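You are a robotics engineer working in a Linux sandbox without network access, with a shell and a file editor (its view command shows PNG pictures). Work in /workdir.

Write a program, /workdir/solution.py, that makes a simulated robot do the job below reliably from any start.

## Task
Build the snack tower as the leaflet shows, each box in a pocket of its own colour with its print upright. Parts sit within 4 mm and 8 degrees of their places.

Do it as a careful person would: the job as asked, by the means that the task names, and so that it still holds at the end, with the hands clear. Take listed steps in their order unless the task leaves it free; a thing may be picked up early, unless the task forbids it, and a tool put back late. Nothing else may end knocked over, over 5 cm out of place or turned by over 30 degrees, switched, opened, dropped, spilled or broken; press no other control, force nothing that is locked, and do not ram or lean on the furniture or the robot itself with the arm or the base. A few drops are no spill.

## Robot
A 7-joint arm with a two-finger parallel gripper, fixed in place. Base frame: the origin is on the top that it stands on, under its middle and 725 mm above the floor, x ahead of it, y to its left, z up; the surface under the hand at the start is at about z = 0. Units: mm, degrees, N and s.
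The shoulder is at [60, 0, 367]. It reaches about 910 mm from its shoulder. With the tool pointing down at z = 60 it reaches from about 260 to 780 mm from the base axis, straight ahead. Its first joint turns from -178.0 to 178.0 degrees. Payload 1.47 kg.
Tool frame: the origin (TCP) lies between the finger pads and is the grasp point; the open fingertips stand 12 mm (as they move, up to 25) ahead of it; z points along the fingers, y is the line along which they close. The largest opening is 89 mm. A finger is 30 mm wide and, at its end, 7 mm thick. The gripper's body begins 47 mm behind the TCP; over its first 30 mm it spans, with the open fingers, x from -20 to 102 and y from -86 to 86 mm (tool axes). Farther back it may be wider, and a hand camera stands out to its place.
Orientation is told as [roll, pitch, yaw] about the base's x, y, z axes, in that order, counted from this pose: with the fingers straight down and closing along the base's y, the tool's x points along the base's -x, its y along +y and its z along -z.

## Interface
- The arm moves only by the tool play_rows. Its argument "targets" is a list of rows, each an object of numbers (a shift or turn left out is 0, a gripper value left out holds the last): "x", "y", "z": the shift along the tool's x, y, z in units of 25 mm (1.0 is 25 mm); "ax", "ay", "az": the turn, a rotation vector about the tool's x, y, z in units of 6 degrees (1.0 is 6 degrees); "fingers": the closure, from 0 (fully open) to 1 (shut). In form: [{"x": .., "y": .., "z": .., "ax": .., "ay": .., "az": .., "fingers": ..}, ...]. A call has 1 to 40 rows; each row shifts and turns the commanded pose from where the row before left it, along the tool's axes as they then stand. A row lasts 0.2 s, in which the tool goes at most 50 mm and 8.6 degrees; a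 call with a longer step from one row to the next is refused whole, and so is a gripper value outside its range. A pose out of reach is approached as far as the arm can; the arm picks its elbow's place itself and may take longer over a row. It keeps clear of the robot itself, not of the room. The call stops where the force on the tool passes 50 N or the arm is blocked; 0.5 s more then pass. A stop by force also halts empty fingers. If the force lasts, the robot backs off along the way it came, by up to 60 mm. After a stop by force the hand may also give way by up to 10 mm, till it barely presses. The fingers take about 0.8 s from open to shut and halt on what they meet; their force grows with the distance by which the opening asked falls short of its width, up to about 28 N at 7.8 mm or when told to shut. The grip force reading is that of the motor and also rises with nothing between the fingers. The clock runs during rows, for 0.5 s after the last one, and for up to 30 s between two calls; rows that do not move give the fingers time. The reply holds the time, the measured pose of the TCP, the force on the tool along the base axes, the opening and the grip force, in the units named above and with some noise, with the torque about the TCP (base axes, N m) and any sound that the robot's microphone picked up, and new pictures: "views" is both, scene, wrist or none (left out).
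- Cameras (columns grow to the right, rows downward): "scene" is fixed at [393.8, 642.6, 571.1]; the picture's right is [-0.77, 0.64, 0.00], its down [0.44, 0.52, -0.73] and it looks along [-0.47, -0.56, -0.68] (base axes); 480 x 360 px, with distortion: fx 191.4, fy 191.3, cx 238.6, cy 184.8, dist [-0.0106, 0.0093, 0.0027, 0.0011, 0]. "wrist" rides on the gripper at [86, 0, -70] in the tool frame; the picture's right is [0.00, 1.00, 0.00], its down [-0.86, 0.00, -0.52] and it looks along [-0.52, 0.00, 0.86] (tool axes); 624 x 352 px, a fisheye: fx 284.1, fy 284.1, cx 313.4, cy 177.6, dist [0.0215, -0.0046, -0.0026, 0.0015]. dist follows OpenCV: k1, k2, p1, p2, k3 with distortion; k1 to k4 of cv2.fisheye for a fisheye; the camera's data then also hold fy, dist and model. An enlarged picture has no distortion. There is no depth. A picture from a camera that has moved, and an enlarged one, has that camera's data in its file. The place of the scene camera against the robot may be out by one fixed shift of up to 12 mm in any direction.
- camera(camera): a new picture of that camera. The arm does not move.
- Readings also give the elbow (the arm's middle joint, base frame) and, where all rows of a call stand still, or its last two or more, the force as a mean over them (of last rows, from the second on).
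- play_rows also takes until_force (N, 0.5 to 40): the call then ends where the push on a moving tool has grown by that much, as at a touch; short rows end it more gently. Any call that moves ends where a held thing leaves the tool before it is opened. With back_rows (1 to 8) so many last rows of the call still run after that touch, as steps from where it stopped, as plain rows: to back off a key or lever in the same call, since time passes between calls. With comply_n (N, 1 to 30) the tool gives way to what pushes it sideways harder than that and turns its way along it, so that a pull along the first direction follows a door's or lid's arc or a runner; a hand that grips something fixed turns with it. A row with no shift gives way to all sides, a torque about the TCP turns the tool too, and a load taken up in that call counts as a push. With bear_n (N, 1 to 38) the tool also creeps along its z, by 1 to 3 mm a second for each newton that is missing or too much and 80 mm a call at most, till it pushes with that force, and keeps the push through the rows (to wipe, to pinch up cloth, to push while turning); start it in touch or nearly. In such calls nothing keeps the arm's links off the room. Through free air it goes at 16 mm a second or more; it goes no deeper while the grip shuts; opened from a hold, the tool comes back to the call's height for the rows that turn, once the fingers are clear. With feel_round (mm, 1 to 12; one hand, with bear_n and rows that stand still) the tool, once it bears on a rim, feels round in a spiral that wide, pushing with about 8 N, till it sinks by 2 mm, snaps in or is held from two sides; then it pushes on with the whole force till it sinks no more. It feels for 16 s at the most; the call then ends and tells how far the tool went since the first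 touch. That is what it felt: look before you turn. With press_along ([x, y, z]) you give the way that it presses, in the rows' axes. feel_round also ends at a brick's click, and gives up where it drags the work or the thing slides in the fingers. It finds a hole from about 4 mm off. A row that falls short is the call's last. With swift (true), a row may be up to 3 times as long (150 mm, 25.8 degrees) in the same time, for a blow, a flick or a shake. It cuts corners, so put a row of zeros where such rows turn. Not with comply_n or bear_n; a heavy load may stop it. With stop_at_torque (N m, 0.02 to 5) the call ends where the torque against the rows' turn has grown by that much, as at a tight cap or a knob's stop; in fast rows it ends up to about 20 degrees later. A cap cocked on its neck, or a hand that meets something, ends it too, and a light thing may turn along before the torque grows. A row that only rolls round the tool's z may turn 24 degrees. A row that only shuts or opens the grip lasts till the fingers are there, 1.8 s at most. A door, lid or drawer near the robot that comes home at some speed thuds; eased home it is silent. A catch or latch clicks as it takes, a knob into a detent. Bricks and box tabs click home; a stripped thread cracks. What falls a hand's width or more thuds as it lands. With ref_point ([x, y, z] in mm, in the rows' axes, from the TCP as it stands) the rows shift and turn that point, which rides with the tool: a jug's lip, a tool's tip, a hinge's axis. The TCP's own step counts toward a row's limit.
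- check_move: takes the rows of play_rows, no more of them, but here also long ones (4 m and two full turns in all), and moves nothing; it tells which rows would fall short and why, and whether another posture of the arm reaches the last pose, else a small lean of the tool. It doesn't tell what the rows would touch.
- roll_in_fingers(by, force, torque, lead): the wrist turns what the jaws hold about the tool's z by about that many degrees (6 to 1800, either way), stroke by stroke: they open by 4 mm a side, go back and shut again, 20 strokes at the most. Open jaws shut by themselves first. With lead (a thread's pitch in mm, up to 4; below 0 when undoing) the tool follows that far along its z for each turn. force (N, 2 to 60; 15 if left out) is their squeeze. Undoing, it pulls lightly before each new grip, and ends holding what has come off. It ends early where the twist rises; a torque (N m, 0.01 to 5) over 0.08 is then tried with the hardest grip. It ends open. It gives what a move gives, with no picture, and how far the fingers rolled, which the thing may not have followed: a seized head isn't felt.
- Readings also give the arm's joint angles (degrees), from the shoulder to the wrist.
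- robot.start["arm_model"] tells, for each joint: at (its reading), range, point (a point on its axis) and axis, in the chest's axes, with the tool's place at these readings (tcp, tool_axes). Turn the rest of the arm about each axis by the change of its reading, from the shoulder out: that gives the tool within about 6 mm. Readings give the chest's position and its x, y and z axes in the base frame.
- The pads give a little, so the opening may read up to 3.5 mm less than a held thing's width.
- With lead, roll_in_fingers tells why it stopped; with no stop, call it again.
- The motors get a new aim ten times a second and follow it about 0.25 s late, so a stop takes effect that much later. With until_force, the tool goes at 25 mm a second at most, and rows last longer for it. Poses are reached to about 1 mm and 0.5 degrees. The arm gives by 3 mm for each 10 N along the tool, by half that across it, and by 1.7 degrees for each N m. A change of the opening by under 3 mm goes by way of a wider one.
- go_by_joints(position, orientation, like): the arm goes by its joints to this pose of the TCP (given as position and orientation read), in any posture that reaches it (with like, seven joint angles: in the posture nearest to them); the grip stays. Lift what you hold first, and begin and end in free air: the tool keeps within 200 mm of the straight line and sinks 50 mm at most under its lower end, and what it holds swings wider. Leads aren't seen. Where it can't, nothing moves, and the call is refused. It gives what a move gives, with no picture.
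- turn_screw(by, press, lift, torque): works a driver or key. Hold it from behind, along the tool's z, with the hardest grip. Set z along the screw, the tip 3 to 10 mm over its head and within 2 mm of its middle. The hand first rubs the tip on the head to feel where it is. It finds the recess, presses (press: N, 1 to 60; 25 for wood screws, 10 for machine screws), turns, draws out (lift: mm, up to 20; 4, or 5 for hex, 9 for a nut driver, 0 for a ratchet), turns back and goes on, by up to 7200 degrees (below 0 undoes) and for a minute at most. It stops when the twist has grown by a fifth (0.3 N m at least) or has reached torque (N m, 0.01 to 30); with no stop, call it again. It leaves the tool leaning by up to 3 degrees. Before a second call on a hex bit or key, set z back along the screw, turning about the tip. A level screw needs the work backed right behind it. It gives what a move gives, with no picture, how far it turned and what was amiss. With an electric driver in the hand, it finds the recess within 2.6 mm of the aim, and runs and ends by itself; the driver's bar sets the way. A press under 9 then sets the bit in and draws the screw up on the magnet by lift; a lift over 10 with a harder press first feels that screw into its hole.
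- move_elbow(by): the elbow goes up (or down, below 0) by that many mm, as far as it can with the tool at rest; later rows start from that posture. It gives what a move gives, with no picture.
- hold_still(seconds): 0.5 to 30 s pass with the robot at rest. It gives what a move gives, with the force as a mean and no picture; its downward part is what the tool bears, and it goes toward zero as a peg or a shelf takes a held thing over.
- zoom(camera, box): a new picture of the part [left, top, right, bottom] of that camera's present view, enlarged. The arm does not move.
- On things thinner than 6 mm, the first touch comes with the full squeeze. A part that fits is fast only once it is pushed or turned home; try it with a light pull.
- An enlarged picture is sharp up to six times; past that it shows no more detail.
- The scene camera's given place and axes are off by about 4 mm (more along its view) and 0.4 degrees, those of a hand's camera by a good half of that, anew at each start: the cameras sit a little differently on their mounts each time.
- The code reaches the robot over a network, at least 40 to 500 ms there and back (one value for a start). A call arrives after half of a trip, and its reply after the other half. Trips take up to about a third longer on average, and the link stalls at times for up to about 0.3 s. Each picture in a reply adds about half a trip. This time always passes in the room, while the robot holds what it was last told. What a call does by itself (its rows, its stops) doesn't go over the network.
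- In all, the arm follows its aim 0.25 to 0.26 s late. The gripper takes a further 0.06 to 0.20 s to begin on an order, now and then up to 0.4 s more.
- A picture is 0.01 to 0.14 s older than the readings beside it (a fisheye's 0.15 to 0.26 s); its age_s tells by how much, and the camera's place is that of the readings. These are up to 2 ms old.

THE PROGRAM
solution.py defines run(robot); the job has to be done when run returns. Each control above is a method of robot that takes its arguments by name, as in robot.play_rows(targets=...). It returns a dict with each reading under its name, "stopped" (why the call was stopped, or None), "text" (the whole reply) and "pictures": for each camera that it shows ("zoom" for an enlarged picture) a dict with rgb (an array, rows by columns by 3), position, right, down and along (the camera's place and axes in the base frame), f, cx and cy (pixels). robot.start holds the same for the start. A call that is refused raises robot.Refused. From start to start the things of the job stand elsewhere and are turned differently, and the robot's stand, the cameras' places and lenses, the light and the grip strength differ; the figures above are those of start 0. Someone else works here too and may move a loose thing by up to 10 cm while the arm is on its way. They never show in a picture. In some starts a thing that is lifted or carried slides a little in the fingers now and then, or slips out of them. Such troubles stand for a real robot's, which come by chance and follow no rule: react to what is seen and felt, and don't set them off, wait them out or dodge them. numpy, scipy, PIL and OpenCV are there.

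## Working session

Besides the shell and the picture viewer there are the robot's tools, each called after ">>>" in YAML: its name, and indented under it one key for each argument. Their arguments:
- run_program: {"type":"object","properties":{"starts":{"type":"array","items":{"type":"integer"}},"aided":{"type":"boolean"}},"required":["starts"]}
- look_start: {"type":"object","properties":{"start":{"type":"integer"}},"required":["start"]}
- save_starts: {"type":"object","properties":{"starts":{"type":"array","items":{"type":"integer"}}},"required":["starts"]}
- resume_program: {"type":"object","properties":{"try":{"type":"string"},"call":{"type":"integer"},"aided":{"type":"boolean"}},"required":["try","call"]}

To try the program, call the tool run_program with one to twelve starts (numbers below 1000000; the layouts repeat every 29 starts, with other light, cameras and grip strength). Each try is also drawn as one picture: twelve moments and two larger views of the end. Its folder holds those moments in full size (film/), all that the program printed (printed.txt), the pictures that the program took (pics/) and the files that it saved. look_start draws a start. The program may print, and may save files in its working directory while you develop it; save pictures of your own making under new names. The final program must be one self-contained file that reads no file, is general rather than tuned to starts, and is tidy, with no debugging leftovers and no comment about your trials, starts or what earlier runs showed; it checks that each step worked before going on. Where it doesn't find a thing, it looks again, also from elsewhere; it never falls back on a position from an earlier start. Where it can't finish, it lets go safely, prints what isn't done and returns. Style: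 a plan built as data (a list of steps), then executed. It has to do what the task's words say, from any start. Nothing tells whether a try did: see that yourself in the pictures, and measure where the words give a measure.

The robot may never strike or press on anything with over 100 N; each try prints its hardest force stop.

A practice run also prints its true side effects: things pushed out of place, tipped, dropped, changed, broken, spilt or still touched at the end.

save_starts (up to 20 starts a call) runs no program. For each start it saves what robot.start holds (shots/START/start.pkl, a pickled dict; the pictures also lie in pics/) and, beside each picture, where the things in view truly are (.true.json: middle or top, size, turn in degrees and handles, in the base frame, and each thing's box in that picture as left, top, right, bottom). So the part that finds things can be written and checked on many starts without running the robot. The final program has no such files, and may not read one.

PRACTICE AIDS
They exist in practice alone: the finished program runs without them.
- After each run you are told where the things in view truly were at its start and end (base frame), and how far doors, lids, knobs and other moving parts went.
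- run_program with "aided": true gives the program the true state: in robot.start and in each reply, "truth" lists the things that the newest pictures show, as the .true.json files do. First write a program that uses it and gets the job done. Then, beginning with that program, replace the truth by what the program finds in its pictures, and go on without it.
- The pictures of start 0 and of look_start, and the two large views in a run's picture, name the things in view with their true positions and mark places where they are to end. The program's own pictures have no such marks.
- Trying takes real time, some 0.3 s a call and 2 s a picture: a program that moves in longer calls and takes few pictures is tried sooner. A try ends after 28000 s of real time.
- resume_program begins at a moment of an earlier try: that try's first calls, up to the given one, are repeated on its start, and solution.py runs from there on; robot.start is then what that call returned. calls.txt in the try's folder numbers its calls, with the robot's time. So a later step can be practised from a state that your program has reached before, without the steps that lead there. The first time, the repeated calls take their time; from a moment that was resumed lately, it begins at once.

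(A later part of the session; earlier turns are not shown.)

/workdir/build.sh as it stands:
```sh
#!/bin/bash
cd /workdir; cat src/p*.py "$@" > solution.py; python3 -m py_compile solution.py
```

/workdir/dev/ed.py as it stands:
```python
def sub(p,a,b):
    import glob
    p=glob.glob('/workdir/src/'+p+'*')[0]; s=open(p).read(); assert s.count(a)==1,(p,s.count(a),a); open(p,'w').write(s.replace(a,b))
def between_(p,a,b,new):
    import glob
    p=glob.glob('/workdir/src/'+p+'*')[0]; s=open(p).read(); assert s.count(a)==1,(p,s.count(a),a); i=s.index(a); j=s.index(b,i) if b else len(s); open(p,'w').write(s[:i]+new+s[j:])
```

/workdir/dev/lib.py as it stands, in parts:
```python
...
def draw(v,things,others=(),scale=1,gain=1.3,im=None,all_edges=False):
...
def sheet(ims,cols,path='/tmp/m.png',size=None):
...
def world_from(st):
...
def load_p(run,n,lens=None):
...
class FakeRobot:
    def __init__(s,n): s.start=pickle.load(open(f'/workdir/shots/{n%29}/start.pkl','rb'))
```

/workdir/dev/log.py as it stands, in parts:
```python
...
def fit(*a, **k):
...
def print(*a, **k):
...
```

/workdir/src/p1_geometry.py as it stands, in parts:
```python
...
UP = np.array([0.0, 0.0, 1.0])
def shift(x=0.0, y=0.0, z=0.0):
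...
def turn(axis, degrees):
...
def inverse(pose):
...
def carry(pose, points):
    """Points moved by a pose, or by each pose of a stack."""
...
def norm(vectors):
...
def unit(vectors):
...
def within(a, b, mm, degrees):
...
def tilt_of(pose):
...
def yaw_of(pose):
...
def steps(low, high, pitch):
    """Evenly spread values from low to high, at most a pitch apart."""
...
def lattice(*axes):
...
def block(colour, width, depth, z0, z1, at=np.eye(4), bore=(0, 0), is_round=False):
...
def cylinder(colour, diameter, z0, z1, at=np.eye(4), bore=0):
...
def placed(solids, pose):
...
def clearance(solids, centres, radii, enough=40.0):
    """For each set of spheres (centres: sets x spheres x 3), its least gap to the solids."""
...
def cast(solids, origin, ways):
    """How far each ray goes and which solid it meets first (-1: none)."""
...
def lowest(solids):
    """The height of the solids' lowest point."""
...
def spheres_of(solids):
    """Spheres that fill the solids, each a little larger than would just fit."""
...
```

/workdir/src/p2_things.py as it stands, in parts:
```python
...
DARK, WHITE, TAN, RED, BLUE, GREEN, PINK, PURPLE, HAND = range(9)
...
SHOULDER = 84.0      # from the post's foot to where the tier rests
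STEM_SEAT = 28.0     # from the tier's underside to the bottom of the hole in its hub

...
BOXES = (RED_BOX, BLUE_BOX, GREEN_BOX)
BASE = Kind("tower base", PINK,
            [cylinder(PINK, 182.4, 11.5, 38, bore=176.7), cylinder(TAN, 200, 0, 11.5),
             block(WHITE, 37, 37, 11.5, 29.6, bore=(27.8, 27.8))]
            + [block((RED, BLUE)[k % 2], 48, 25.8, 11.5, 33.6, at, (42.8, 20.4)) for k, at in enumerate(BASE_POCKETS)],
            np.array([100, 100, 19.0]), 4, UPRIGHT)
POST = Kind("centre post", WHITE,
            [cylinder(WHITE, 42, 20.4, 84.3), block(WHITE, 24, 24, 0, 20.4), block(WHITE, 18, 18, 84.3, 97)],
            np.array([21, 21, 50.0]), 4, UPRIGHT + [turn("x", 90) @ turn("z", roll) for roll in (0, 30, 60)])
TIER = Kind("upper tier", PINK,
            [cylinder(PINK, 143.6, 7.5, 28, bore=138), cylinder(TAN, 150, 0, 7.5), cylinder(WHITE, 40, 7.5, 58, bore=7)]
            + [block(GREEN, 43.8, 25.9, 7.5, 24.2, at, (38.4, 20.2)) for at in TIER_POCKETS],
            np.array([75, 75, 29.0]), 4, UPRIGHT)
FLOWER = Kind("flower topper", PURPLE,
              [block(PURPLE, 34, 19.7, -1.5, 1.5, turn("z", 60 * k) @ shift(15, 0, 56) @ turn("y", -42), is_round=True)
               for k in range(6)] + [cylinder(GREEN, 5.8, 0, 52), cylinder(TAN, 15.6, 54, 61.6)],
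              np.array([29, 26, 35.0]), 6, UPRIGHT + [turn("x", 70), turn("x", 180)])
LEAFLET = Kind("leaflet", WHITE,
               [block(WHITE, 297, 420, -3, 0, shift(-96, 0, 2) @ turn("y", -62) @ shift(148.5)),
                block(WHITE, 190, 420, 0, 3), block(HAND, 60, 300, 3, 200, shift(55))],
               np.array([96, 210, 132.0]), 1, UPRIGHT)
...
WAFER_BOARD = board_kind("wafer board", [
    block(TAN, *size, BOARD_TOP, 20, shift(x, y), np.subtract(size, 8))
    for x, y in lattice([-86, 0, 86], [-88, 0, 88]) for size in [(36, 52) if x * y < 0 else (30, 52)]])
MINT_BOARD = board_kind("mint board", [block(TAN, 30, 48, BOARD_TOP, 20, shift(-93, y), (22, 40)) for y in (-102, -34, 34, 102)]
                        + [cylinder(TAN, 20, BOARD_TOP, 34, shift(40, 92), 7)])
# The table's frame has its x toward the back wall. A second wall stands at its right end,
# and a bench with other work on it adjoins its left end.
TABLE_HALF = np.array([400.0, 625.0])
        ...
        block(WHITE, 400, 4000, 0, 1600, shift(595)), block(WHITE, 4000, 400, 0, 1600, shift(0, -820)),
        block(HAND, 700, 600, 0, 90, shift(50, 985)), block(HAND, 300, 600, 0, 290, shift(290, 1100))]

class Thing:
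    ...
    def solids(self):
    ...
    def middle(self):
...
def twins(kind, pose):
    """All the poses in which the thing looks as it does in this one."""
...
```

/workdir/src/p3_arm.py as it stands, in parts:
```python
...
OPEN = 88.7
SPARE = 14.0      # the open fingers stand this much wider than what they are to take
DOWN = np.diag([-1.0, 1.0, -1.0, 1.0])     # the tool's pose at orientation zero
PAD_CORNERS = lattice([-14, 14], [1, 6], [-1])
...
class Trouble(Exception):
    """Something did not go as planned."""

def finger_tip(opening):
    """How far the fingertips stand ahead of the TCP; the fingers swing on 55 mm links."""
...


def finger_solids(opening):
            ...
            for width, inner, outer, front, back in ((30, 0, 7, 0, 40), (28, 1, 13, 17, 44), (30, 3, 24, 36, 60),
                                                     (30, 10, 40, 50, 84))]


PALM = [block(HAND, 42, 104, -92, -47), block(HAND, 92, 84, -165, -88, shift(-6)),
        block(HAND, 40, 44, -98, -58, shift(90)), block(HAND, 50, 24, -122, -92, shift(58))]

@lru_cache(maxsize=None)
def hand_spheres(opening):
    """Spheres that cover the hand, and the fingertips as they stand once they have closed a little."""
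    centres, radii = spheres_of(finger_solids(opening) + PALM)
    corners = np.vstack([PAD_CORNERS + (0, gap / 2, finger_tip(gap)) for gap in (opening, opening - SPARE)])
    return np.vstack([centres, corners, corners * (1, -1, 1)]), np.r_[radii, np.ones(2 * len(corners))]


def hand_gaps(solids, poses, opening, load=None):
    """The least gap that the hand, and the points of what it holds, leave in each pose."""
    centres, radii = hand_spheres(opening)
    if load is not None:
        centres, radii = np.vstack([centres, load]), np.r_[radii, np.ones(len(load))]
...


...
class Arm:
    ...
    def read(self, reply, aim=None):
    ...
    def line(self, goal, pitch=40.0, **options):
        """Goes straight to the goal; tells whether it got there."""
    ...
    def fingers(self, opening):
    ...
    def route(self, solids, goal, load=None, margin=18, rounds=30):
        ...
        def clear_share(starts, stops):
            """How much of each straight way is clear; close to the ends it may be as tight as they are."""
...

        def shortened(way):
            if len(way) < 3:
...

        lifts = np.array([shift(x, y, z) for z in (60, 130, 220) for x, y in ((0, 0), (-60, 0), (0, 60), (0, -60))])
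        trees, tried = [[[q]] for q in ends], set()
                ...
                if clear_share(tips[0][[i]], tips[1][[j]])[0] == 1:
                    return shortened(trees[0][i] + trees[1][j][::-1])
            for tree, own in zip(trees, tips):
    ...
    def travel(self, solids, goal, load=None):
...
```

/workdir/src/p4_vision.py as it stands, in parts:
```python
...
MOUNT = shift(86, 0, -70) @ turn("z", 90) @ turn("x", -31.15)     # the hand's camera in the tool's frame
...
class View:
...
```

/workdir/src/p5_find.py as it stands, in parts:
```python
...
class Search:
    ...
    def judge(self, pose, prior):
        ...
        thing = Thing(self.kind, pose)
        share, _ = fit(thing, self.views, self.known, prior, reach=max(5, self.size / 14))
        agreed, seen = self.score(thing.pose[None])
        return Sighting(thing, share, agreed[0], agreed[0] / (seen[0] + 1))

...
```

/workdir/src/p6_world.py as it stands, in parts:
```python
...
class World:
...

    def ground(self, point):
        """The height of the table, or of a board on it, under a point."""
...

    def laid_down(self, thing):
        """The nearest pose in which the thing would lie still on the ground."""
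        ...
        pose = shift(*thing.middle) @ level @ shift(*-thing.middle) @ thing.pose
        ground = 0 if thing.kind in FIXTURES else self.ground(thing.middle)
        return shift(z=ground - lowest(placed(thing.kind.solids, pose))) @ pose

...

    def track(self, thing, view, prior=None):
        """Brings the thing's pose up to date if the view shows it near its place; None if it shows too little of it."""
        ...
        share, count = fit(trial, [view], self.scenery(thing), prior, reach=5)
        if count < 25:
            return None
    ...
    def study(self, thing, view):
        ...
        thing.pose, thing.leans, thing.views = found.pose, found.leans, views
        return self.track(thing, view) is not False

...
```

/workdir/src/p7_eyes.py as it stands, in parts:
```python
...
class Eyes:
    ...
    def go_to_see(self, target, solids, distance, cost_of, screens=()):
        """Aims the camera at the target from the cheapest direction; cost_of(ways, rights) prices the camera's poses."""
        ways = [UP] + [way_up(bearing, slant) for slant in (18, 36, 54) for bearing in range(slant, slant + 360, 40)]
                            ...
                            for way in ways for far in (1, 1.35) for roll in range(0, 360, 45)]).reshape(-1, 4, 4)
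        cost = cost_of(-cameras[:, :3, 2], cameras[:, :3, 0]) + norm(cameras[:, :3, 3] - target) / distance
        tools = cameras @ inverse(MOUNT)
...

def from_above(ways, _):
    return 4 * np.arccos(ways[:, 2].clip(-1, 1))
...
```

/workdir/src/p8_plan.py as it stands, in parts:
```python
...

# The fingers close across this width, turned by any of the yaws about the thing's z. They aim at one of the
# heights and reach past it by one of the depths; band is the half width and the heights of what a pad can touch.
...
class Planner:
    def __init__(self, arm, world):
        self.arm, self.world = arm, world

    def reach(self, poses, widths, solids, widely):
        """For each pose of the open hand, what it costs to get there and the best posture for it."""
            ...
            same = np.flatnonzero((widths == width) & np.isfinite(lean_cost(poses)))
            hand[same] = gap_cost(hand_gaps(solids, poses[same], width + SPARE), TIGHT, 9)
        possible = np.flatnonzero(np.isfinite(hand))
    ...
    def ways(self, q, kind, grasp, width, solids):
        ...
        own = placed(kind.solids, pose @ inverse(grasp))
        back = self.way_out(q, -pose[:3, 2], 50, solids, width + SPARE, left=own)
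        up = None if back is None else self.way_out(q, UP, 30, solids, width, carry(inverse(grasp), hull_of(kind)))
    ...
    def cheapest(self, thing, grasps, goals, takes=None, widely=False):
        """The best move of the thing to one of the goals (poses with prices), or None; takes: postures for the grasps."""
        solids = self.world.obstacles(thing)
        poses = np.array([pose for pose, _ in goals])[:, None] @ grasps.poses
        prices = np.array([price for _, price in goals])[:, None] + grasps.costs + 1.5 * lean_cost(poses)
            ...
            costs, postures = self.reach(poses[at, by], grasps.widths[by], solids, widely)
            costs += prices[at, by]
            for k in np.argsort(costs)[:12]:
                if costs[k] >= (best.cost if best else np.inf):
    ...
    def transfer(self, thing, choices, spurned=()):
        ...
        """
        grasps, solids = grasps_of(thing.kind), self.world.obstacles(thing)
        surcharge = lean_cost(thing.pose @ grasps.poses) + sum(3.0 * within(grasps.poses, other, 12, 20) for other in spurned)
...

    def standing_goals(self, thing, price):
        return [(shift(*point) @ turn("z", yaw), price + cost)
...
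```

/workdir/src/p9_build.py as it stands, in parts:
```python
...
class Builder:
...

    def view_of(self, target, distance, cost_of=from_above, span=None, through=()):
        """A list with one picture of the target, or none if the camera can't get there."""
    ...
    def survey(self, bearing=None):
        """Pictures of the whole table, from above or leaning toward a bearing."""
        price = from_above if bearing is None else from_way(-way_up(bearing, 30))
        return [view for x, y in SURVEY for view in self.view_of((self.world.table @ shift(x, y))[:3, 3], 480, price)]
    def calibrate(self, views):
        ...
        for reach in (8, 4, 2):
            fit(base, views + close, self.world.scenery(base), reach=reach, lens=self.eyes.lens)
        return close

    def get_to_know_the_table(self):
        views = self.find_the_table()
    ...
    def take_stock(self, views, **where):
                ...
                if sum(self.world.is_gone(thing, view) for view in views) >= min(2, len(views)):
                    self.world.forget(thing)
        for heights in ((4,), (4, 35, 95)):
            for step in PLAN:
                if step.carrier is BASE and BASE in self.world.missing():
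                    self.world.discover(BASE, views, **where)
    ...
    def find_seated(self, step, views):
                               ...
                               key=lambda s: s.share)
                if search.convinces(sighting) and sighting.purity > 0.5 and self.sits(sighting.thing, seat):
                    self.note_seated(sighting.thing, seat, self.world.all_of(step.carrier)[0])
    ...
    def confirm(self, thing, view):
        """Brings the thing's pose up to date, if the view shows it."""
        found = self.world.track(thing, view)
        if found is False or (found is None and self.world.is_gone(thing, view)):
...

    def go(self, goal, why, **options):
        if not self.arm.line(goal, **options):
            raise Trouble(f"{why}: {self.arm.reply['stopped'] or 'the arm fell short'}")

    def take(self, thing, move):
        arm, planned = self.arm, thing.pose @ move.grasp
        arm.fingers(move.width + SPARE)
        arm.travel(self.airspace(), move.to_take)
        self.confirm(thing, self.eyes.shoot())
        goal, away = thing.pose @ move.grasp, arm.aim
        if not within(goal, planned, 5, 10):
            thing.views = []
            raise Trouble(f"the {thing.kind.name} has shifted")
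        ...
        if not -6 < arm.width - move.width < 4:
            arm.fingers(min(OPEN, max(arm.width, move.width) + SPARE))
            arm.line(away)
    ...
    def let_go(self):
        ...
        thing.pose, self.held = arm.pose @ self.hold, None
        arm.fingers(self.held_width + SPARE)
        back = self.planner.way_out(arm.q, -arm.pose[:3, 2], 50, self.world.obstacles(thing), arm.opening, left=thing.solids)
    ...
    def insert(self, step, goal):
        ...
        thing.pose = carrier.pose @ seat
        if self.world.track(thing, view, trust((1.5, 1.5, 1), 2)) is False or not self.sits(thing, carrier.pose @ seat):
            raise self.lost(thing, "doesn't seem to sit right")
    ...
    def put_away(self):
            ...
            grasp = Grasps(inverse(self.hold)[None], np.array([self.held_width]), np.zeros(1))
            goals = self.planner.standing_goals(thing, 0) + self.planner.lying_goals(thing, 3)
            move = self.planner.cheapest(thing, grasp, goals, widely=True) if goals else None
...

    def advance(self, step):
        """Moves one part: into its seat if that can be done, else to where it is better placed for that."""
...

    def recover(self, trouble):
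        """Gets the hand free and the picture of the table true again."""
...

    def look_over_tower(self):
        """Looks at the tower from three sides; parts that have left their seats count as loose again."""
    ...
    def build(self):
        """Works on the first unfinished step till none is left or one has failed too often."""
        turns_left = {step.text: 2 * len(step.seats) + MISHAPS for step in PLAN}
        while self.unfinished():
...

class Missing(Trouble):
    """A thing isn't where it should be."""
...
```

View /tmp/m.png

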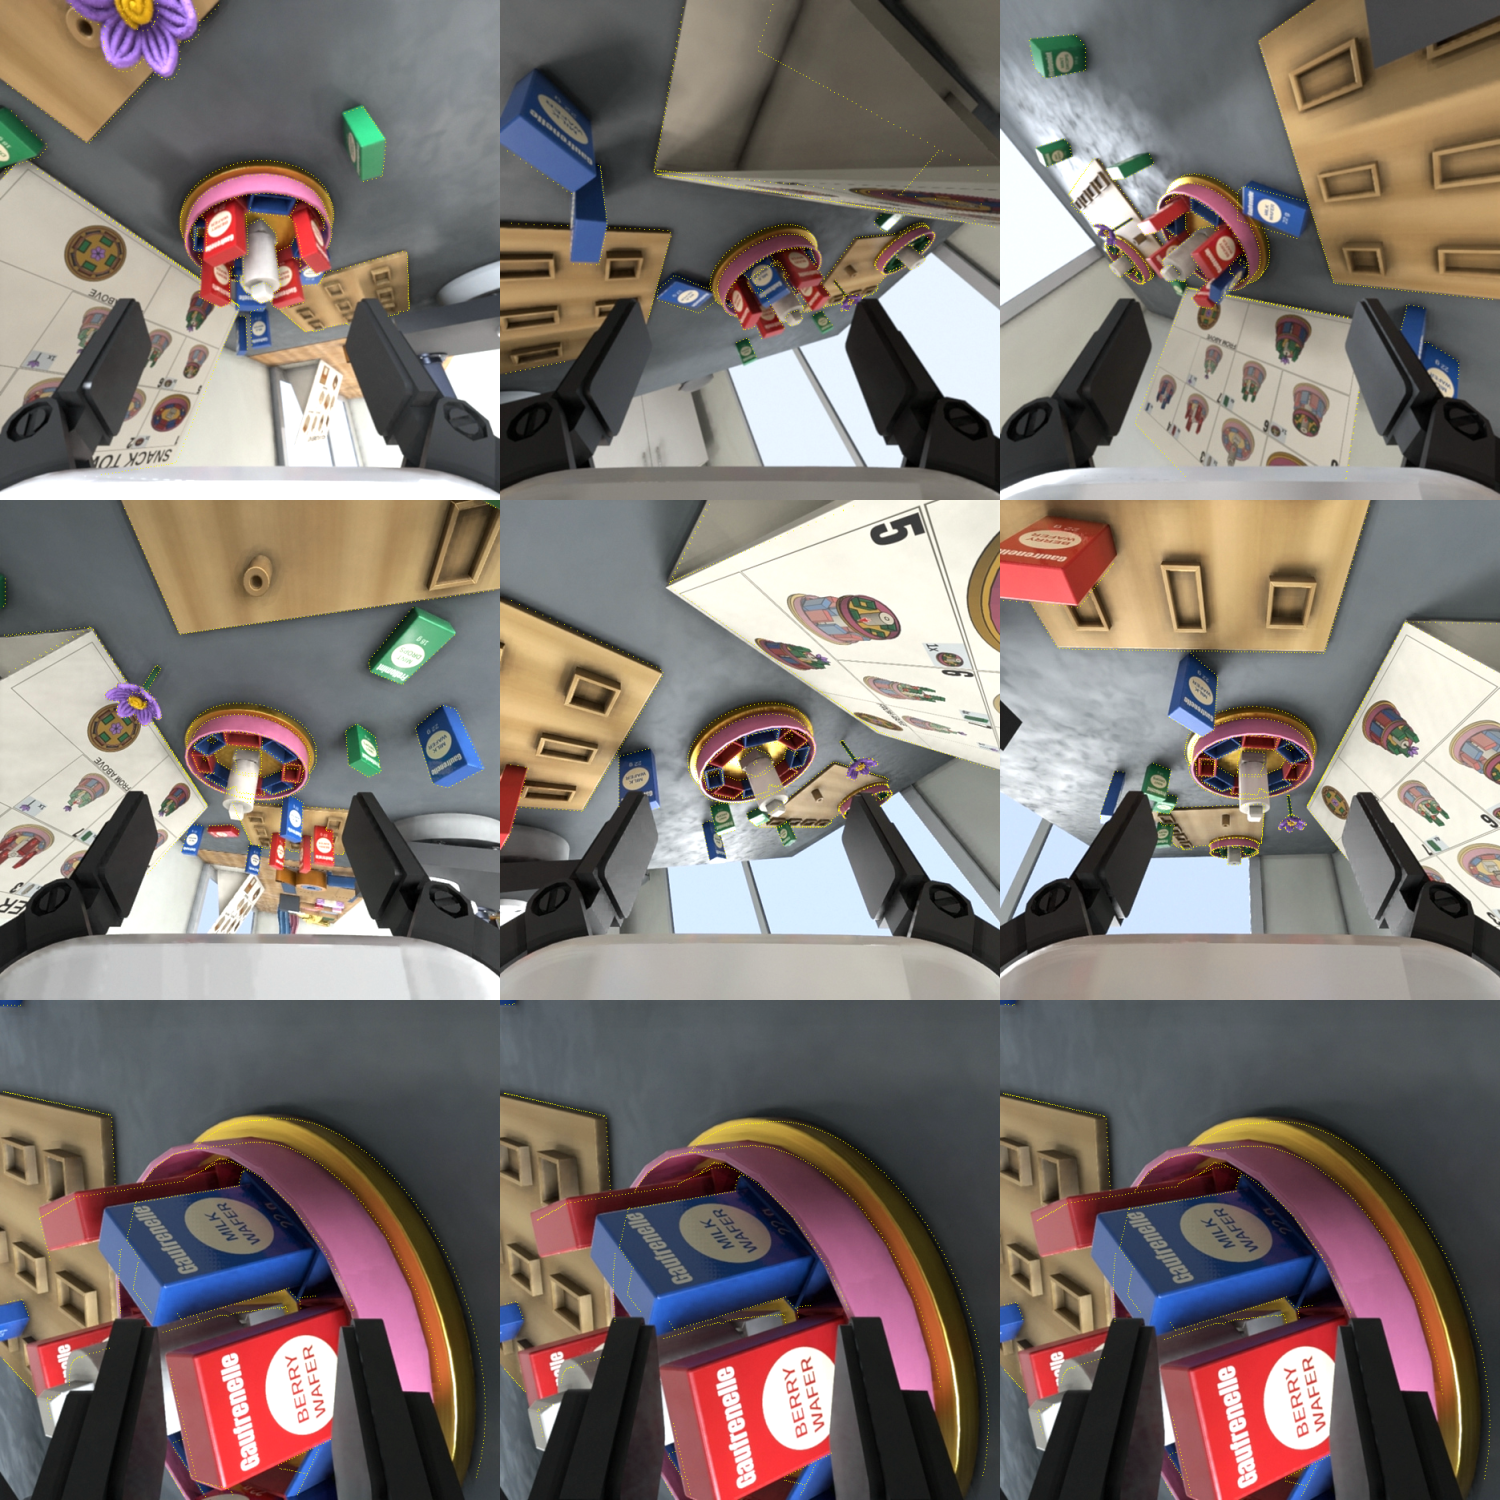

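```bash
cd /workdir && cat > /tmp/e.py <<'E'
exec(open('/workdir/dev/ed.py').read())
# camera directions: ways are those in which the camera looks
sub('p7','cost = cost_of(-cameras[:, :3, 2], cameras[:, :3, 0])','cost = cost_of(cameras[:, :3, 2], cameras[:, :3, 0])')
sub('p7','cost_of(ways, rights) prices the camera\'s poses."""','cost_of prices the camera\'s z and x axes."""')
between_('p7','def from_above(',None,'''def looking(way, right=None):
    """A price for camera poses by how far their direction, and perhaps their roll, is from the one wanted."""
    def cost_of(ways, rights):
        cost = 4 * np.arccos((ways @ way).clip(-1, 1))
        return cost if right is None else cost + 1 - rights @ right
    return cost_of


FROM_ABOVE = looking(-UP)


''')
import glob
p=glob.glob('/workdir/src/p9*')[0]; s=open(p).read().replace('from_above','FROM_ABOVE').replace('from_way(','looking('); open(p,'w').write(s)
sub('p2','STEM_SEAT = 28.0','STEM_SEAT = 36.0')
E
python3 /tmp/e.py; cat > /tmp/a.py <<'E'
exec(open('/workdir/dev/lib.py').read())
ims=[]
for r in (15,9,18):
    run=f'/workdir/runs/011_start{r}'; v=load_p(run,17); W=world_from(v.state)
    V=[load_p(run,n,v.lens) for n in range(1,16)]; L=W.all_of(LEAFLET)[0]; p0=L.pose
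    for reach in (12,6): o=fit(L,V,W.scenery(L),reach=reach)
    print(r,o,(inverse(p0)@L.pose)[:3,3],yaw_of(inverse(p0)@L.pose), (inverse(W.table)@L.pose)[:3,3])
    sc=[(-(u.shows(u.project(carry(L.pose,lattice([-96,40],[-210,210],[0,260])))[0])).sum(),k) for k,u in enumerate(V)]
    for _,k in sorted(sc)[:3]: ims.append(draw(V[k],[L],all_edges=True))
sheet(ims,3,size=560)
E
OMP_NUM_THREADS=1 python3 /tmp/a.py
```

```text
15 (0.6247932167828683, 1071) [-2.23 -0.72  0.36] -0.6377933084109241 [303.05  10.82   0.39]
9 (0.7230871522418364, 1235) [-1.65  1.22  0.2 ] -0.1252676465693736 [292.9   19.17   0.2 ]
18 (0.7317307947263011, 1181) [ 2.09 -0.06  0.14] -0.07230732532409917 [292.93  20.43   0.17]
```

View /tmp/m.png

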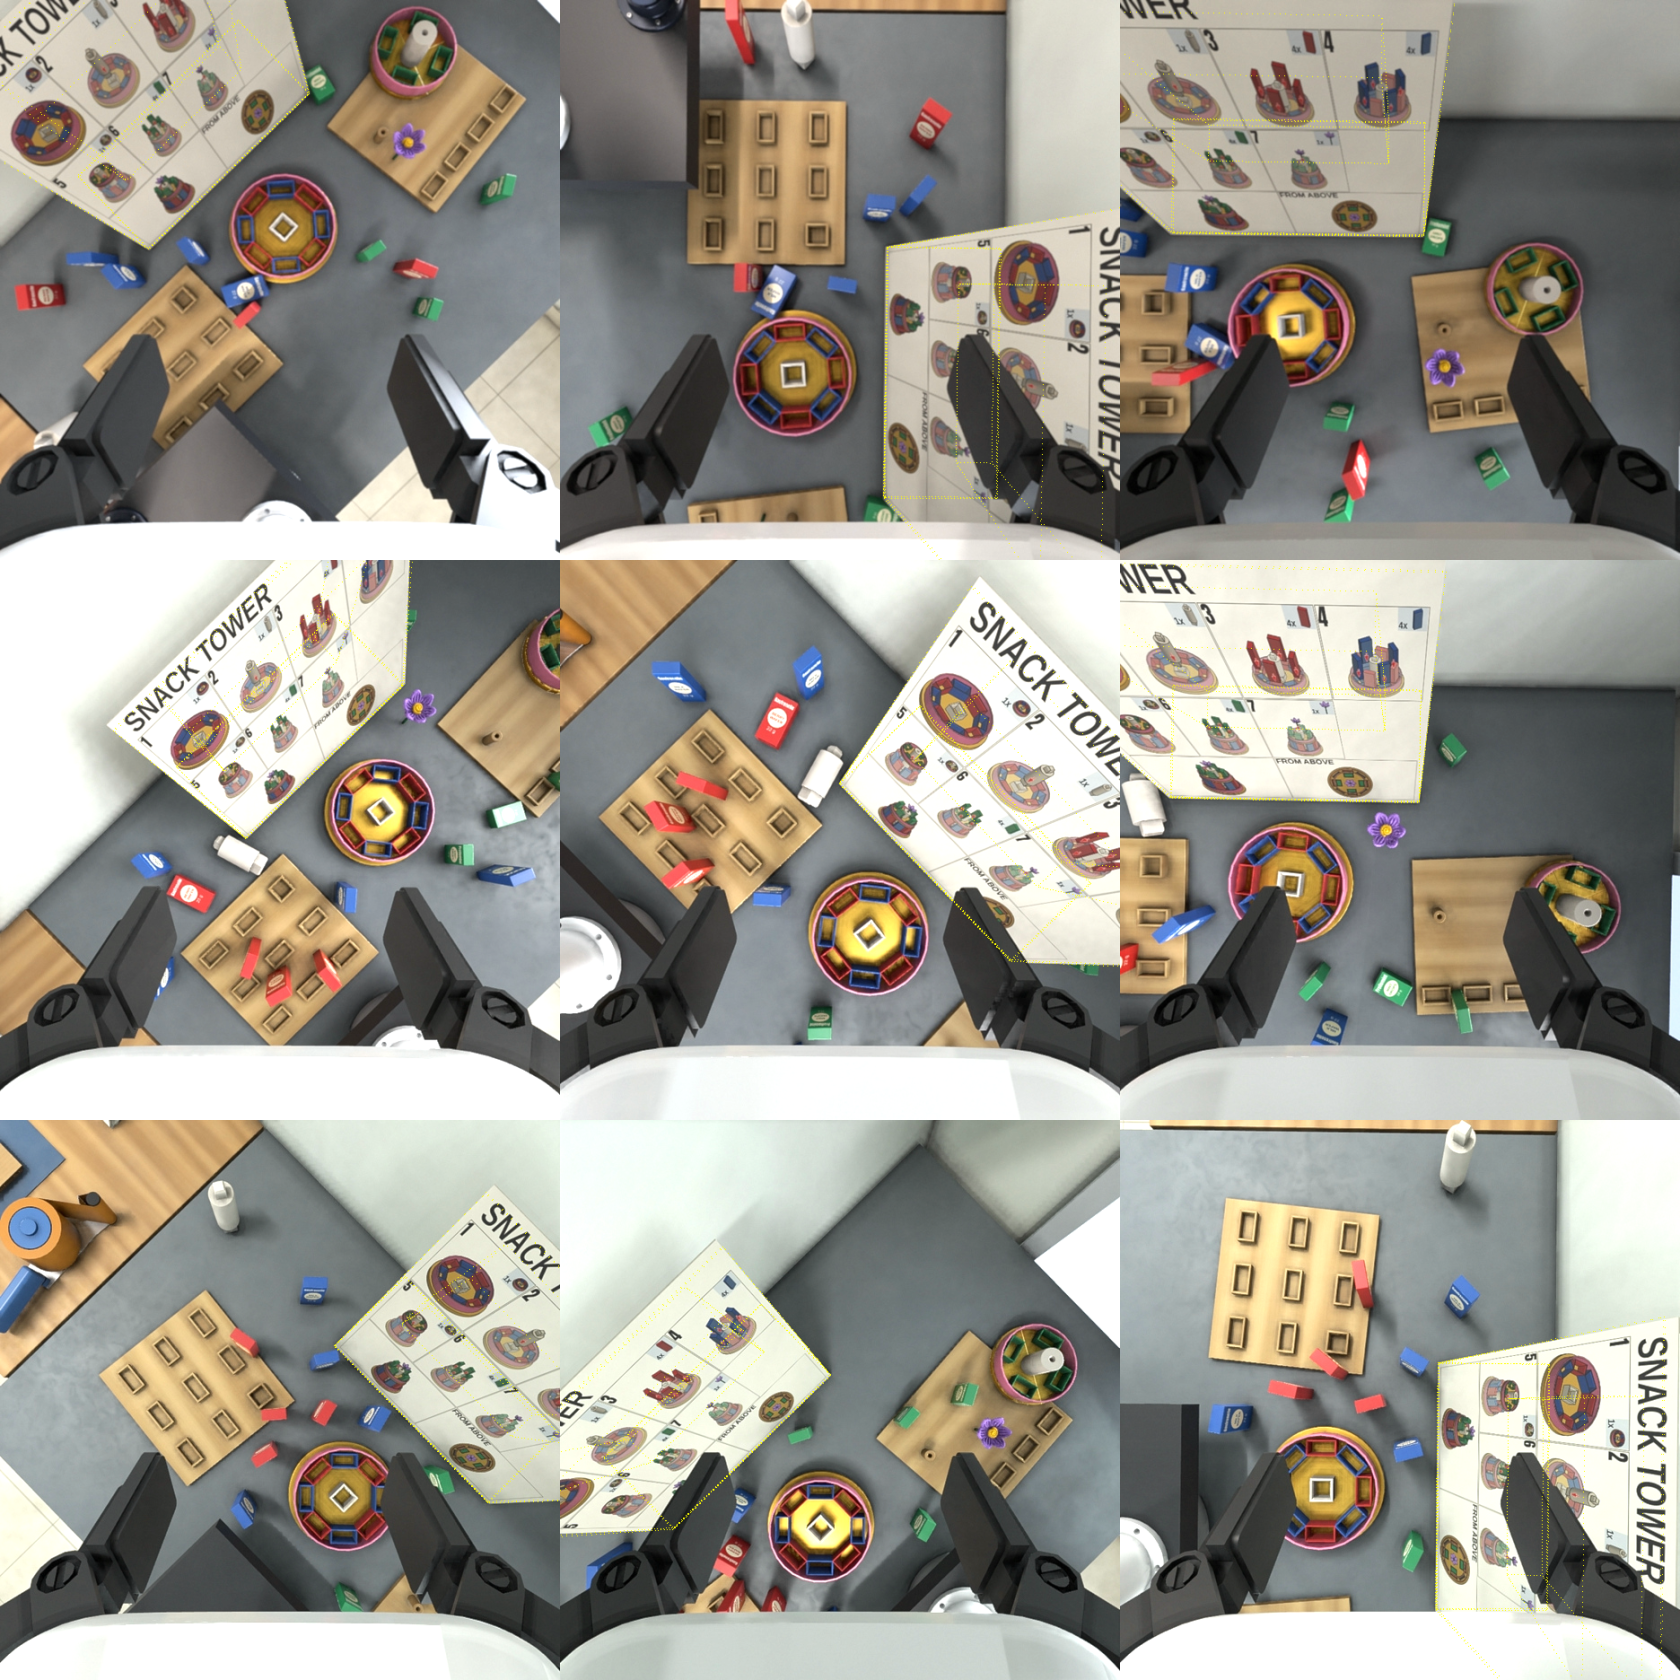

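```bash
cd /workdir && cat > /tmp/e.py <<'E'
exec(open('/workdir/dev/ed.py').read())
# ---- hand model
sub('p3','(30, 10, 40, 50, 84))]','(30, 10, 42, 50, 84))]')
between_('p3','''    """Spheres that cover the hand''','def hand_gaps(','''    """Spheres that cover the hand, and the fingertips as they stand once they have closed a little."""
    centres, radii = spheres_of(finger_solids(opening) + PALM)
    knuckles = [carry(solid.pose, lattice([-1, 1], [np.sign(solid.pose[1, 3])], [1]) * (solid.half - 6))
                for solid in finger_solids(opening) if solid.half.min() > 8]
    tips = np.vstack([(PAD_CORNERS + (0, gap / 2, finger_tip(gap))) * (1, side, 1)
                      for gap in (opening, opening - SPARE) for side in (-1, 1)])
    return np.vstack([centres, *knuckles, tips]), np.r_[radii, np.full(2 * len(knuckles), 6), np.ones(len(tips))]


''')
# ---- route smoothing
between_('p3','        def shortened(way):','        lifts = np.array','''        def tightened(way):
            """The way with its bends left out or flattened, as far as it stays clear."""
            for _ in range(6):
                for k in range(len(way) - 2, 0, -1):
                    before, bend, after = way[k - 1:k + 2]
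                    if clear_share(before[None], after[None])[0] == 1:
                        del way[k]
                        continue
                    bends = bend + random.uniform(0, 1, (12, 7)) ** 2 * (np.clip(bend, *np.sort([before, after], 0)) - bend)
                    clear = np.minimum(*(clear_share(np.tile(end, (len(bends), 1)), bends) for end in (before, after))) == 1
                    way[k] = min([bend, *bends[clear]], key=lambda q: norm(q - before) + norm(q - after))
            return way[1:]

''')
sub('p3','return shortened(trees','return tightened(trees')
sub('p2','''        block(HAND, 700, 600, 0, 90,''','''        block(HAND, 400, 4000, 0, 1600, shift(-1100)), block(HAND, 700, 600, 0, 90,''')
sub('p2','''# and a bench with other work on it adjoins its left end.''','''# and a bench with other work on it adjoins its left end. The arm stays near the table's front.''')
# ---- floors first
sub('p2','[cylinder(PINK, 182.4, 11.5, 38, bore=176.7), cylinder(TAN, 200, 0, 11.5),','[cylinder(TAN, 200, 0, 11.5), cylinder(PINK, 182.4, 11.5, 38, bore=176.7),')
sub('p2','[cylinder(PINK, 143.6, 7.5, 28, bore=138), cylinder(TAN, 150, 0, 7.5), ','[cylinder(TAN, 150, 0, 7.5), cylinder(PINK, 143.6, 7.5, 28, bore=138), ')
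between_('p6','    def ground(self, point):','    def laid_down(','''    def ground(self, thing):
        """The height of what is under the thing: the table, a board or a floor of the tower."""
        floors = [other.solids[0] for other in self.things
                  if other.kind in (WAFER_BOARD, MINT_BOARD, BASE, TIER) and other.kind is not thing.kind]
        above = thing.middle + 5 * UP
        return 0 if thing.kind in FIXTURES + (BASE,) else max(0, above[2] - cast(floors, above, -UP[None])[0][0])

''')
sub('p6','''        ground = 0 if thing.kind in FIXTURES else self.ground(thing.middle)
        return shift(z=ground - lowest(''','''        return shift(z=self.ground(thing) - lowest(''')
between_('p6','    def track(self, thing, view, prior=None):','        if count < 25:','''    def track(self, thing, views, prior=None):
        """Brings the thing's pose up to date if the views show it near its place; None if they show too little of it."""
        if prior is None:
            prior = trust(1.5, 1.5) if thing.leans else trust((4, 4, 0.05), (0.05, 0.05, 5))
        trial = Thing(thing.kind, thing.pose)
        share, count = fit(trial, views, self.scenery(thing), prior, reach=5)
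''')
sub('p6','self.track(thing, view) is not False','self.track(thing, [view]) is not False')
sub('p9','found = self.world.track(thing, view)','found = self.world.track(thing, [view])')
sub('p9','self.world.track(thing, view, trust','self.world.track(thing, [view], trust')
sub('p9','''lens=self.eyes.lens)
        return close''','''lens=self.eyes.lens)
        leaflet = self.world.all_of(LEAFLET)[0]
        fit(leaflet, views + close, self.world.scenery(leaflet), reach=10)
        return close''')
sub('p9','''                    self.world.forget(thing)
        for heights''','''                    self.world.forget(thing)
        for base in self.world.all_of(BASE):
            self.world.track(base, views)
        for heights''')
sub('p9','''if search.convinces(sighting) and sighting.purity > 0.5 and self.sits(sighting.thing, seat):''',
 '''if sighting.share > 0.68 and sighting.purity > -0.6 and self.sits(sighting.thing, seat):''')
between_('p9','    def go(self, goal, why, **options):','    def take(','''    def go(self, goal, why, **options):
        self.arm.line(goal, **options)
        if self.arm.reply["stopped"] or not within(self.arm.pose, goal, 15, 6):
            raise Trouble(f"{why}: {self.arm.reply['stopped'] or 'the arm fell short'}")

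''')
E
python3 /tmp/e.py; ./build.sh; sed -n '/^def box_grips/,/^def hull_of/p' src/p8_plan.py | head -3
```

```text
def box_grips(kind):
    width, thickness, height = 2 * kind.half
    heights, depths = (height - 14, height - 22, height / 2), (12, 6, 0, -6)
```

```bash
cd /workdir && cat > /tmp/e.py <<'E'
exec(open('/workdir/dev/ed.py').read())
sub('p5','''        share, _ = fit(thing, self.views, self.known, prior, reach=max(5, self.size / 14))
        agreed, seen = self.score(thing.pose[None])
        return Sighting(thing, share, agreed[0]''','''        share, count = fit(thing, self.views, self.known, prior, reach=max(5, self.size / 14))
        agreed, seen = self.score(thing.pose[None])
        return Sighting(thing, share * count / (count + 8), agreed[0]''')
sub('p3','''def finger_tip(opening):''','''def gape(width):
    """How far the fingers open for a thing of this width."""
    return min(width + SPARE, OPEN)


def finger_tip(opening):''')
between_('p8','# The fingers close across','@lru_cache(maxsize=None)\ndef hull_of','''# The fingers close across this width, turned by any of the yaws about the frame's z. They aim at one of the
# heights and reach past it by one of the depths; band is the half width and the heights of what a pad can touch.
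Grip = namedtuple("Grip", "width yaws heights depths band cost frame", defaults=[np.eye(4)])


def box_grips(kind):
    width, thickness, height = 2 * kind.half
    heights, depths = (height - 14, height - 22, height / 2, 10), (12, 6, 0, -6)
    return [Grip(thickness, (0, 180), heights, depths, (width / 2, 0, height), 0),
            Grip(width, (90, 270), heights, depths, (thickness / 2, 0, height), 0.7),
            Grip(height, (0, 180), (-8, 0, 8), (6, 0), (thickness / 2, -width / 2, width / 2), 2.5,
                 shift(z=height / 2) @ turn("x", 90) @ turn("y", 90))]


GRIPS = {**{kind: box_grips(kind) for kind in BOXES},
         POST: [Grip(42, range(0, 360, 15), (66,), (14, 4), (1, 21, 84), 0),
                Grip(42, range(0, 360, 30), (40,), (8,), (1, 21, 84), 0.5)],
         TIER: [Grip(40, range(0, 360, 15), (44,), (13, 6), (1, 28, 58), 0)],
         FLOWER: [Grip(52, range(0, 360, 60), (66,), (16, 12, 8), (15, 63, 69), 0),
                  Grip(58, range(30, 360, 60), (66,), (14, 8), (1, 63, 69), 1.5)]}

Grasps = namedtuple("Grasps", "poses widths costs")             # the tool's poses in the thing's frame
Move = namedtuple("Move", "cost grasp width goal to_take to_set")    # the last two: postures in free air

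TIGHT, ROOMY = 2.0, 20.0       # the least gap beside a thing, and in free air


@lru_cache(maxsize=None)
def grasps_of(kind):
    found = []
    for grip in GRIPS[kind]:
        poses = np.array([shift(z=height) @ turn("z", yaw) @ turn("y", tilt) @ DOWN @ shift(z=depth - finger_tip(grip.width))
                          for yaw, tilt, height, depth in product(grip.yaws, range(-180, 180, 15), grip.heights, grip.depths)])
        band = lattice(steps(-grip.band[0], grip.band[0], 2), steps(*grip.band[1:], 2))
        across = np.cross(poses[:, :3, 1], UP)
        touched = (band[:, :1] * across[:, None] + band[:, 1:] * UP - poses[:, None, :3, 3]) @ poses[:, :3, :3]
        back = finger_tip(grip.width) - touched[..., 2]
        share = ((np.abs(touched[..., 0]) < 15) & (back > 0) & (back < 38)).sum(1)
        share, poses = share / share.max(), grip.frame @ poses
        costs = grip.cost + 0.4 * (1 / np.maximum(share, 0.01) - 1)
        if kind is FLOWER:      # the camera should see the stem past the petals
            aslant = np.degrees(np.arccos(unit((poses @ MOUNT)[:, :3, 3])[:, 2]))
            costs += 4 * np.clip((38 - aslant) / 16, 0, 1) ** 2
        centres, radii = hand_spheres(gape(grip.width))
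        fits = clearance(kind.solids, carry(poses, centres[radii > 1]), radii[radii > 1]) > 3
        found += [(poses[k], grip.width, costs[k]) for k in np.flatnonzero(fits & (share > 0.25))]
    return Grasps(*map(np.array, zip(*found)))


''')
between_('p8','    def __init__(self, arm, world):','    def reach(','''    def __init__(self, arm, world, to_come=()):
        """to_come: solids that aren't there yet, but are to be reckoned with."""
        self.arm, self.world, self.to_come = arm, world, list(to_come)

''')
sub('p8','poses[same], width + SPARE)','poses[same], gape(width))')
sub('p8','solids, width + SPARE, left=own','solids, gape(width), left=own')
sub('p8','''        solids = self.world.obstacles(thing)
        poses = np.array([pose for''','''        solids = self.world.obstacles(thing) + self.to_come
        poses = np.array([pose for''')
sub('p8','grasps_of(thing.kind), self.world.obstacles(thing)','grasps_of(thing.kind), self.world.obstacles(thing) + self.to_come')
sub('p8','''            costs += prices[at, by]
''','''            costs += prices[at, by] + (0 if takes is None else 0.3 * norm((postures - takes[by])[:, 1:6]))
''')
between_('p8','    def standing_goals(',None,'''    def asides(self, thing):
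        """Goals on free places: standing, and dearer, lying with the top toward the robot, which makes it easy to stand up."""
        standing, lying = [], []
        for point, cost in self.spots(thing, thing.middle):
            standing += [(shift(*point) @ turn("z", yaw), cost + (12 if thing.kind is FLOWER else 5)) for yaw in range(0, 360, 30)]
            for rest, aside in product(thing.kind.rests[1:], (-40, 0, 40)):
                for pose in twins(thing.kind, resting(thing.kind, rest)):
                    heading = np.degrees(np.arctan2(-point[1], 60 - point[0]) - np.arctan2(pose[1, 2], pose[0, 2]))
                    if tilt_of(pose) < 120:
                        lying.append((shift(*point) @ turn("z", heading + aside) @ pose, cost + 14))
        return [standing, lying]


''')
sub('p9','''        arm.fingers(move.width + SPARE)
''','''        arm.fingers(gape(move.width))
''')
sub('p9','''        if not within(goal, planned, 5, 10):
''','''        if not within(goal, planned, 5, 10) or hand_gaps(self.world.obstacles(thing), goal[None], arm.opening)[0] < TIGHT / 2:
''')
sub('p9','arm.fingers(min(OPEN, max(arm.width, move.width) + SPARE))','arm.fingers(gape(max(arm.width, move.width)))')
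sub('p9','arm.fingers(self.held_width + SPARE)','arm.fingers(gape(self.held_width))')
sub('p9','goals = self.planner.standing_goals(thing, 0) + self.planner.lying_goals(thing, 3)','goals = sum(self.planner.asides(thing), [])')
between_('p9','    def advance(self, step):','    def recover(','''    def move(self, thing, step=None):
        """Puts the thing into a seat of the step if that can be done, else where it is better placed."""
        thing.failures += 1
        self.examine(thing)
        seats = self.seat_goals(step, thing) if step else []
        move = self.planner.transfer(thing, [seats] + self.planner.asides(thing), self.spurned)
        if move is None:
            raise Trouble(f"the {thing.kind.name} can't be taken")
        self.spurned.append(move.grasp)
        self.take(thing, move)
        self.arm.travel(self.airspace(), move.to_set, self.load())
        if any(move.goal is seat for seat, _ in seats):
            self.insert(step, move.goal)
            self.spurned = []
        else:
            self.set_down(move.goal)
            thing.failures = 0
            self.spurned.pop()

    def advance(self, step):
        """Gets one move further with the step."""
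        if BASE in self.world.missing():
            return self.search_everywhere(BASE)
        thing = self.next_part(step)
        if thing is None:
            return self.search_everywhere(step.kind)
        self.move(thing, step if thing.kind is step.kind else None)
        if not self.unfinished():
            self.look_over_tower()

    def hemmed_in(self):
        """The parts that the tower, as it grows, would keep the hand from."""
        poses, tower, found = {BASE: self.world.all_of(BASE)[0].pose}, [], []
        for step in PLAN:
            for seat in step.seats:
                poses[step.kind] = poses[step.carrier] @ seat
                tower += placed(step.kind.solids, poses[step.kind])
            later = Planner(self.arm, self.world, tower)
            for thing in self.world.all_of(step.kind):
                if norm(thing.middle - poses[BASE][:3, 3]) < 330 and later.transfer(thing, later.asides(thing)) is None:
                    if self.planner.transfer(thing, self.planner.asides(thing)):
                        found.append(thing)
        return found

''')
between_('p9','    def recover(self, trouble):','    def look_over_tower','''    def attempt(self, action, *details):
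        """Does the action; after trouble, gets the hand free and the picture of the table true again."""
        try:
            action(*details)
        except Trouble as trouble:
            self.recover(trouble)

    def recover(self, trouble):
        for _ in range(3):
            print(f"  {trouble}")
            try:
                if self.held:
                    self.put_away()
                if isinstance(trouble, Missing):
                    self.search_near(trouble.place)
                return
            except Trouble as further:
                trouble = further

''')
between_('p9','        turns_left = {','class Missing','''        for thing in self.hemmed_in():
            if thing in self.world.things:
                self.attempt(self.move, thing)
        turns_left = {step.text: 2 * len(step.seats) + MISHAPS for step in PLAN}
        while self.unfinished():
            step = self.unfinished()[0]
            turns_left[step.text] -= 1
            if turns_left[step.text] < 0:
                return
            self.attempt(self.advance, step)


''')
E
python3 /tmp/e.py; ./build.sh; cat > dev/smoke.py <<'E'
exec(open('/workdir/dev/lib.py').read())
for a in sys.argv[1:]:
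    run,n=a.split(':'); run=glob.glob('/workdir/runs/*'+run)[-1]; v=load_p(run,int(n)); B=Builder(FakeRobot(int(run.split('start')[1])))
    B.world=W=world_from(v.state); B.planner=P=Planner(B.arm,W); t=time.time(); H=B.hemmed_in(); print('==',a,'hemmed',[(h.kind.name,h.middle) for h in H],round(time.time()-t,1)); out=[]
    for k in range(30):
        if not B.unfinished(): break
        step=B.unfinished()[0]; early=bool(H); th=H.pop(0) if H else B.next_part(step); t=time.time()
        if th is None: print('missing',step.text); break
        seats=[] if early else B.seat_goals(step,th)
        m=P.transfer(th,[seats]+P.asides(th))
        if m is None:
            out.append(f'NONE {th.kind.name} {th.middle.round()}'); th.failures+=1
            if th.failures>2: break
            continue
        direct=any(m.goal is s for s,_ in seats)
        out.append(f"{th.kind.name[:3]} t{tilt_of(th.pose):.0f} c{m.cost:.1f} w{m.width:.0f} {180 - tilt_of(th.pose @ m.grasp):.0f}/{180 - tilt_of(m.goal @ m.grasp):.0f}{'' if direct else ' ASIDE'}"+(f" {time.time()-t:.0f}s" if time.time()-t>2 else ''))
        th.pose=m.goal
        if direct: th.carrier=W.all_of(step.carrier)[0]
    print(' | '.join(out),flush=True)
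E
export OMP_NUM_THREADS=1; (python3 dev/smoke.py 011_start18:16 011_start15:29 011_start11:41 011_start9:16 > /tmp/o1 2>&1 &  python3 dev/smoke.py 011_start0:16 011_start10:16 011_start13:16 011_start25:16 > /tmp/o2 2>&1; wait); cat /tmp/o1 /tmp/o2
```

```text
== 011_start18:16 hemmed [('green mint box', array([184.69, -58.25,  28.01]))] 6.9
gre t0 c7.2 w36 30/30 ASIDE | cen t0 c1.3 w42 15/15 | red t0 c0.8 w18 15/15 | red t0 c0.6 w18 15/15 | red t0 c1.0 w18 15/15 | red t0 c1.5 w18 30/30 | blu t0 c0.9 w18 15/15 | blu t0 c0.8 w18 15/15 | blu t0 c3.8 w18 30/30 | blu t0 c2.2 w18 15/15 | upp t5 c0.7 w40 13/15 | gre t0 c0.8 w18 0/0 | gre t0 c0.8 w18 0/0 | gre t0 c1.1 w18 15/15 | gre t0 c1.6 w36 15/15 | flo t0 c0.5 w52 15/15
== 011_start15:29 hemmed [] 3.4
missing centre post into the base

== 011_start11:41 hemmed [] 2.5
cen t0 c4.1 w42 45/45 | red t0 c0.6 w18 0/0 | red t90 c5.9 w18 30/60 | red t90 c6.5 w40 45/45 | red t90 c6.3 w40 45/45 | blu t0 c0.7 w18 15/15 | blu t0 c0.2 w18 0/0 | blu t0 c1.5 w18 15/15 | blu t0 c3.2 w18 30/30 | upp t1 c0.9 w40 14/15 | gre t0 c0.9 w18 15/15 | gre t0 c0.7 w18 0/0 | gre t90 c3.4 w18 30/60 | gre t90 c6.0 w36 45/45 | flo t0 c0.5 w52 15/15
== 011_start9:16 hemmed [] 1.8
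cen t90 c5.1 w42 15/75 | red t0 c1.2 w18 30/30 | red t0 c1.0 w18 15/15 | red t0 c1.2 w18 15/15 | red t90 c12.7 w40 15/75 ASIDE | red t0 c0.2 w18 0/0 | blu t0 c0.8 w18 15/15 | blu t0 c0.2 w18 0/0 | blu t0 c0.8 w18 15/15 | blu t0 c0.8 w18 0/0 | upp t0 c1.4 w40 30/30 | NONE green mint box [ 576. -530.   28.] | gre t0 c0.9 w18 15/15 | gre t0 c0.7 w18 0/0 | gre t90 c6.6 w36 15/75 | NONE green mint box [ 576. -530.   28.] | NONE green mint box [ 576. -530.   28.]
== 011_start0:16 hemmed [] 1.7
cen t0 c0.7 w42 15/15 | red t0 c0.5 w18 15/15 | red t0 c0.7 w18 15/15 | red t0 c0.6 w18 15/15 | red t90 c5.3 w18 30/60 | blu t0 c0.4 w18 0/0 | blu t0 c2.2 w18 30/30 | blu t0 c0.5 w18 0/0 | blu t0 c0.6 w18 15/15 | upp t1 c0.5 w40 1/0 | gre t0 c0.8 w18 0/0 | gre t0 c0.8 w18 0/0 | gre t0 c0.9 w18 0/0 | gre t90 c15.6 w36 0/0 ASIDE | gre t90 c6.5 w36 15/75 | flo t0 c1.0 w52 15/15
== 011_start10:16 hemmed [] 2.2
cen t0 c0.5 w42 15/15 | red t0 c0.2 w18 0/0 | red t0 c0.6 w18 15/15 | red t0 c0.4 w18 0/0 | red t90 c6.0 w40 15/75 | blu t0 c0.9 w18 15/15 | blu t0 c0.6 w18 0/0 | blu t0 c0.6 w18 15/15 | blu t90 c10.7 w40 45/45 ASIDE | blu t0 c1.4 w18 15/15 | upp t1 c0.7 w40 14/15 | gre t0 c0.7 w18 0/0 | gre t0 c0.8 w18 0/0 | gre t0 c1.3 w36 15/15 | gre t90 c6.2 w36 15/75 | flo t70 c3.2 w58 40/30
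== 011_start13:16 hemmed [] 2.5
cen t65 c2.6 w42 12/60 | red t0 c1.3 w40 15/15 | red t0 c0.5 w18 15/15 | red t0 c0.9 w18 15/15 | red t90 c6.1 w40 45/45 | blu t0 c0.2 w18 0/0 | blu t0 c1.4 w18 15/15 | blu t0 c0.7 w18 15/15 | blu t0 c0.8 w18 0/0 | upp t0 c1.3 w40 30/30 | gre t0 c1.2 w18 15/15 | gre t0 c0.6 w18 0/0 | gre t0 c1.1 w18 0/0 | gre t0 c1.1 w18 15/15 | flo t0 c0.4 w52 15/15
== 011_start25:16 hemmed [] 2.8
cen t0 c1.1 w42 15/15 | red t0 c2.1 w18 30/30 | red t0 c0.5 w18 0/0 | red t0 c0.7 w18 15/15 | red t0 c1.1 w18 15/15 | blu t0 c7.6 w40 30/30 ASIDE | blu t0 c0.3 w18 0/0 | blu t0 c0.6 w18 0/0 | blu t0 c0.5 w18 0/0 | blu t90 c15.7 w40 0/0 ASIDE | blu t90 c10.5 w40 45/45 ASIDE | blu t0 c1.0 w18 15/15 | upp t1 c0.2 w40 1/0 | gre t0 c0.7 w18 0/0 | gre t0 c0.6 w18 0/0 | gre t0 c0.9 w18 0/0 | gre t0 c2.9 w36 30/30 | flo t0 c0.5 w52 15/15
```

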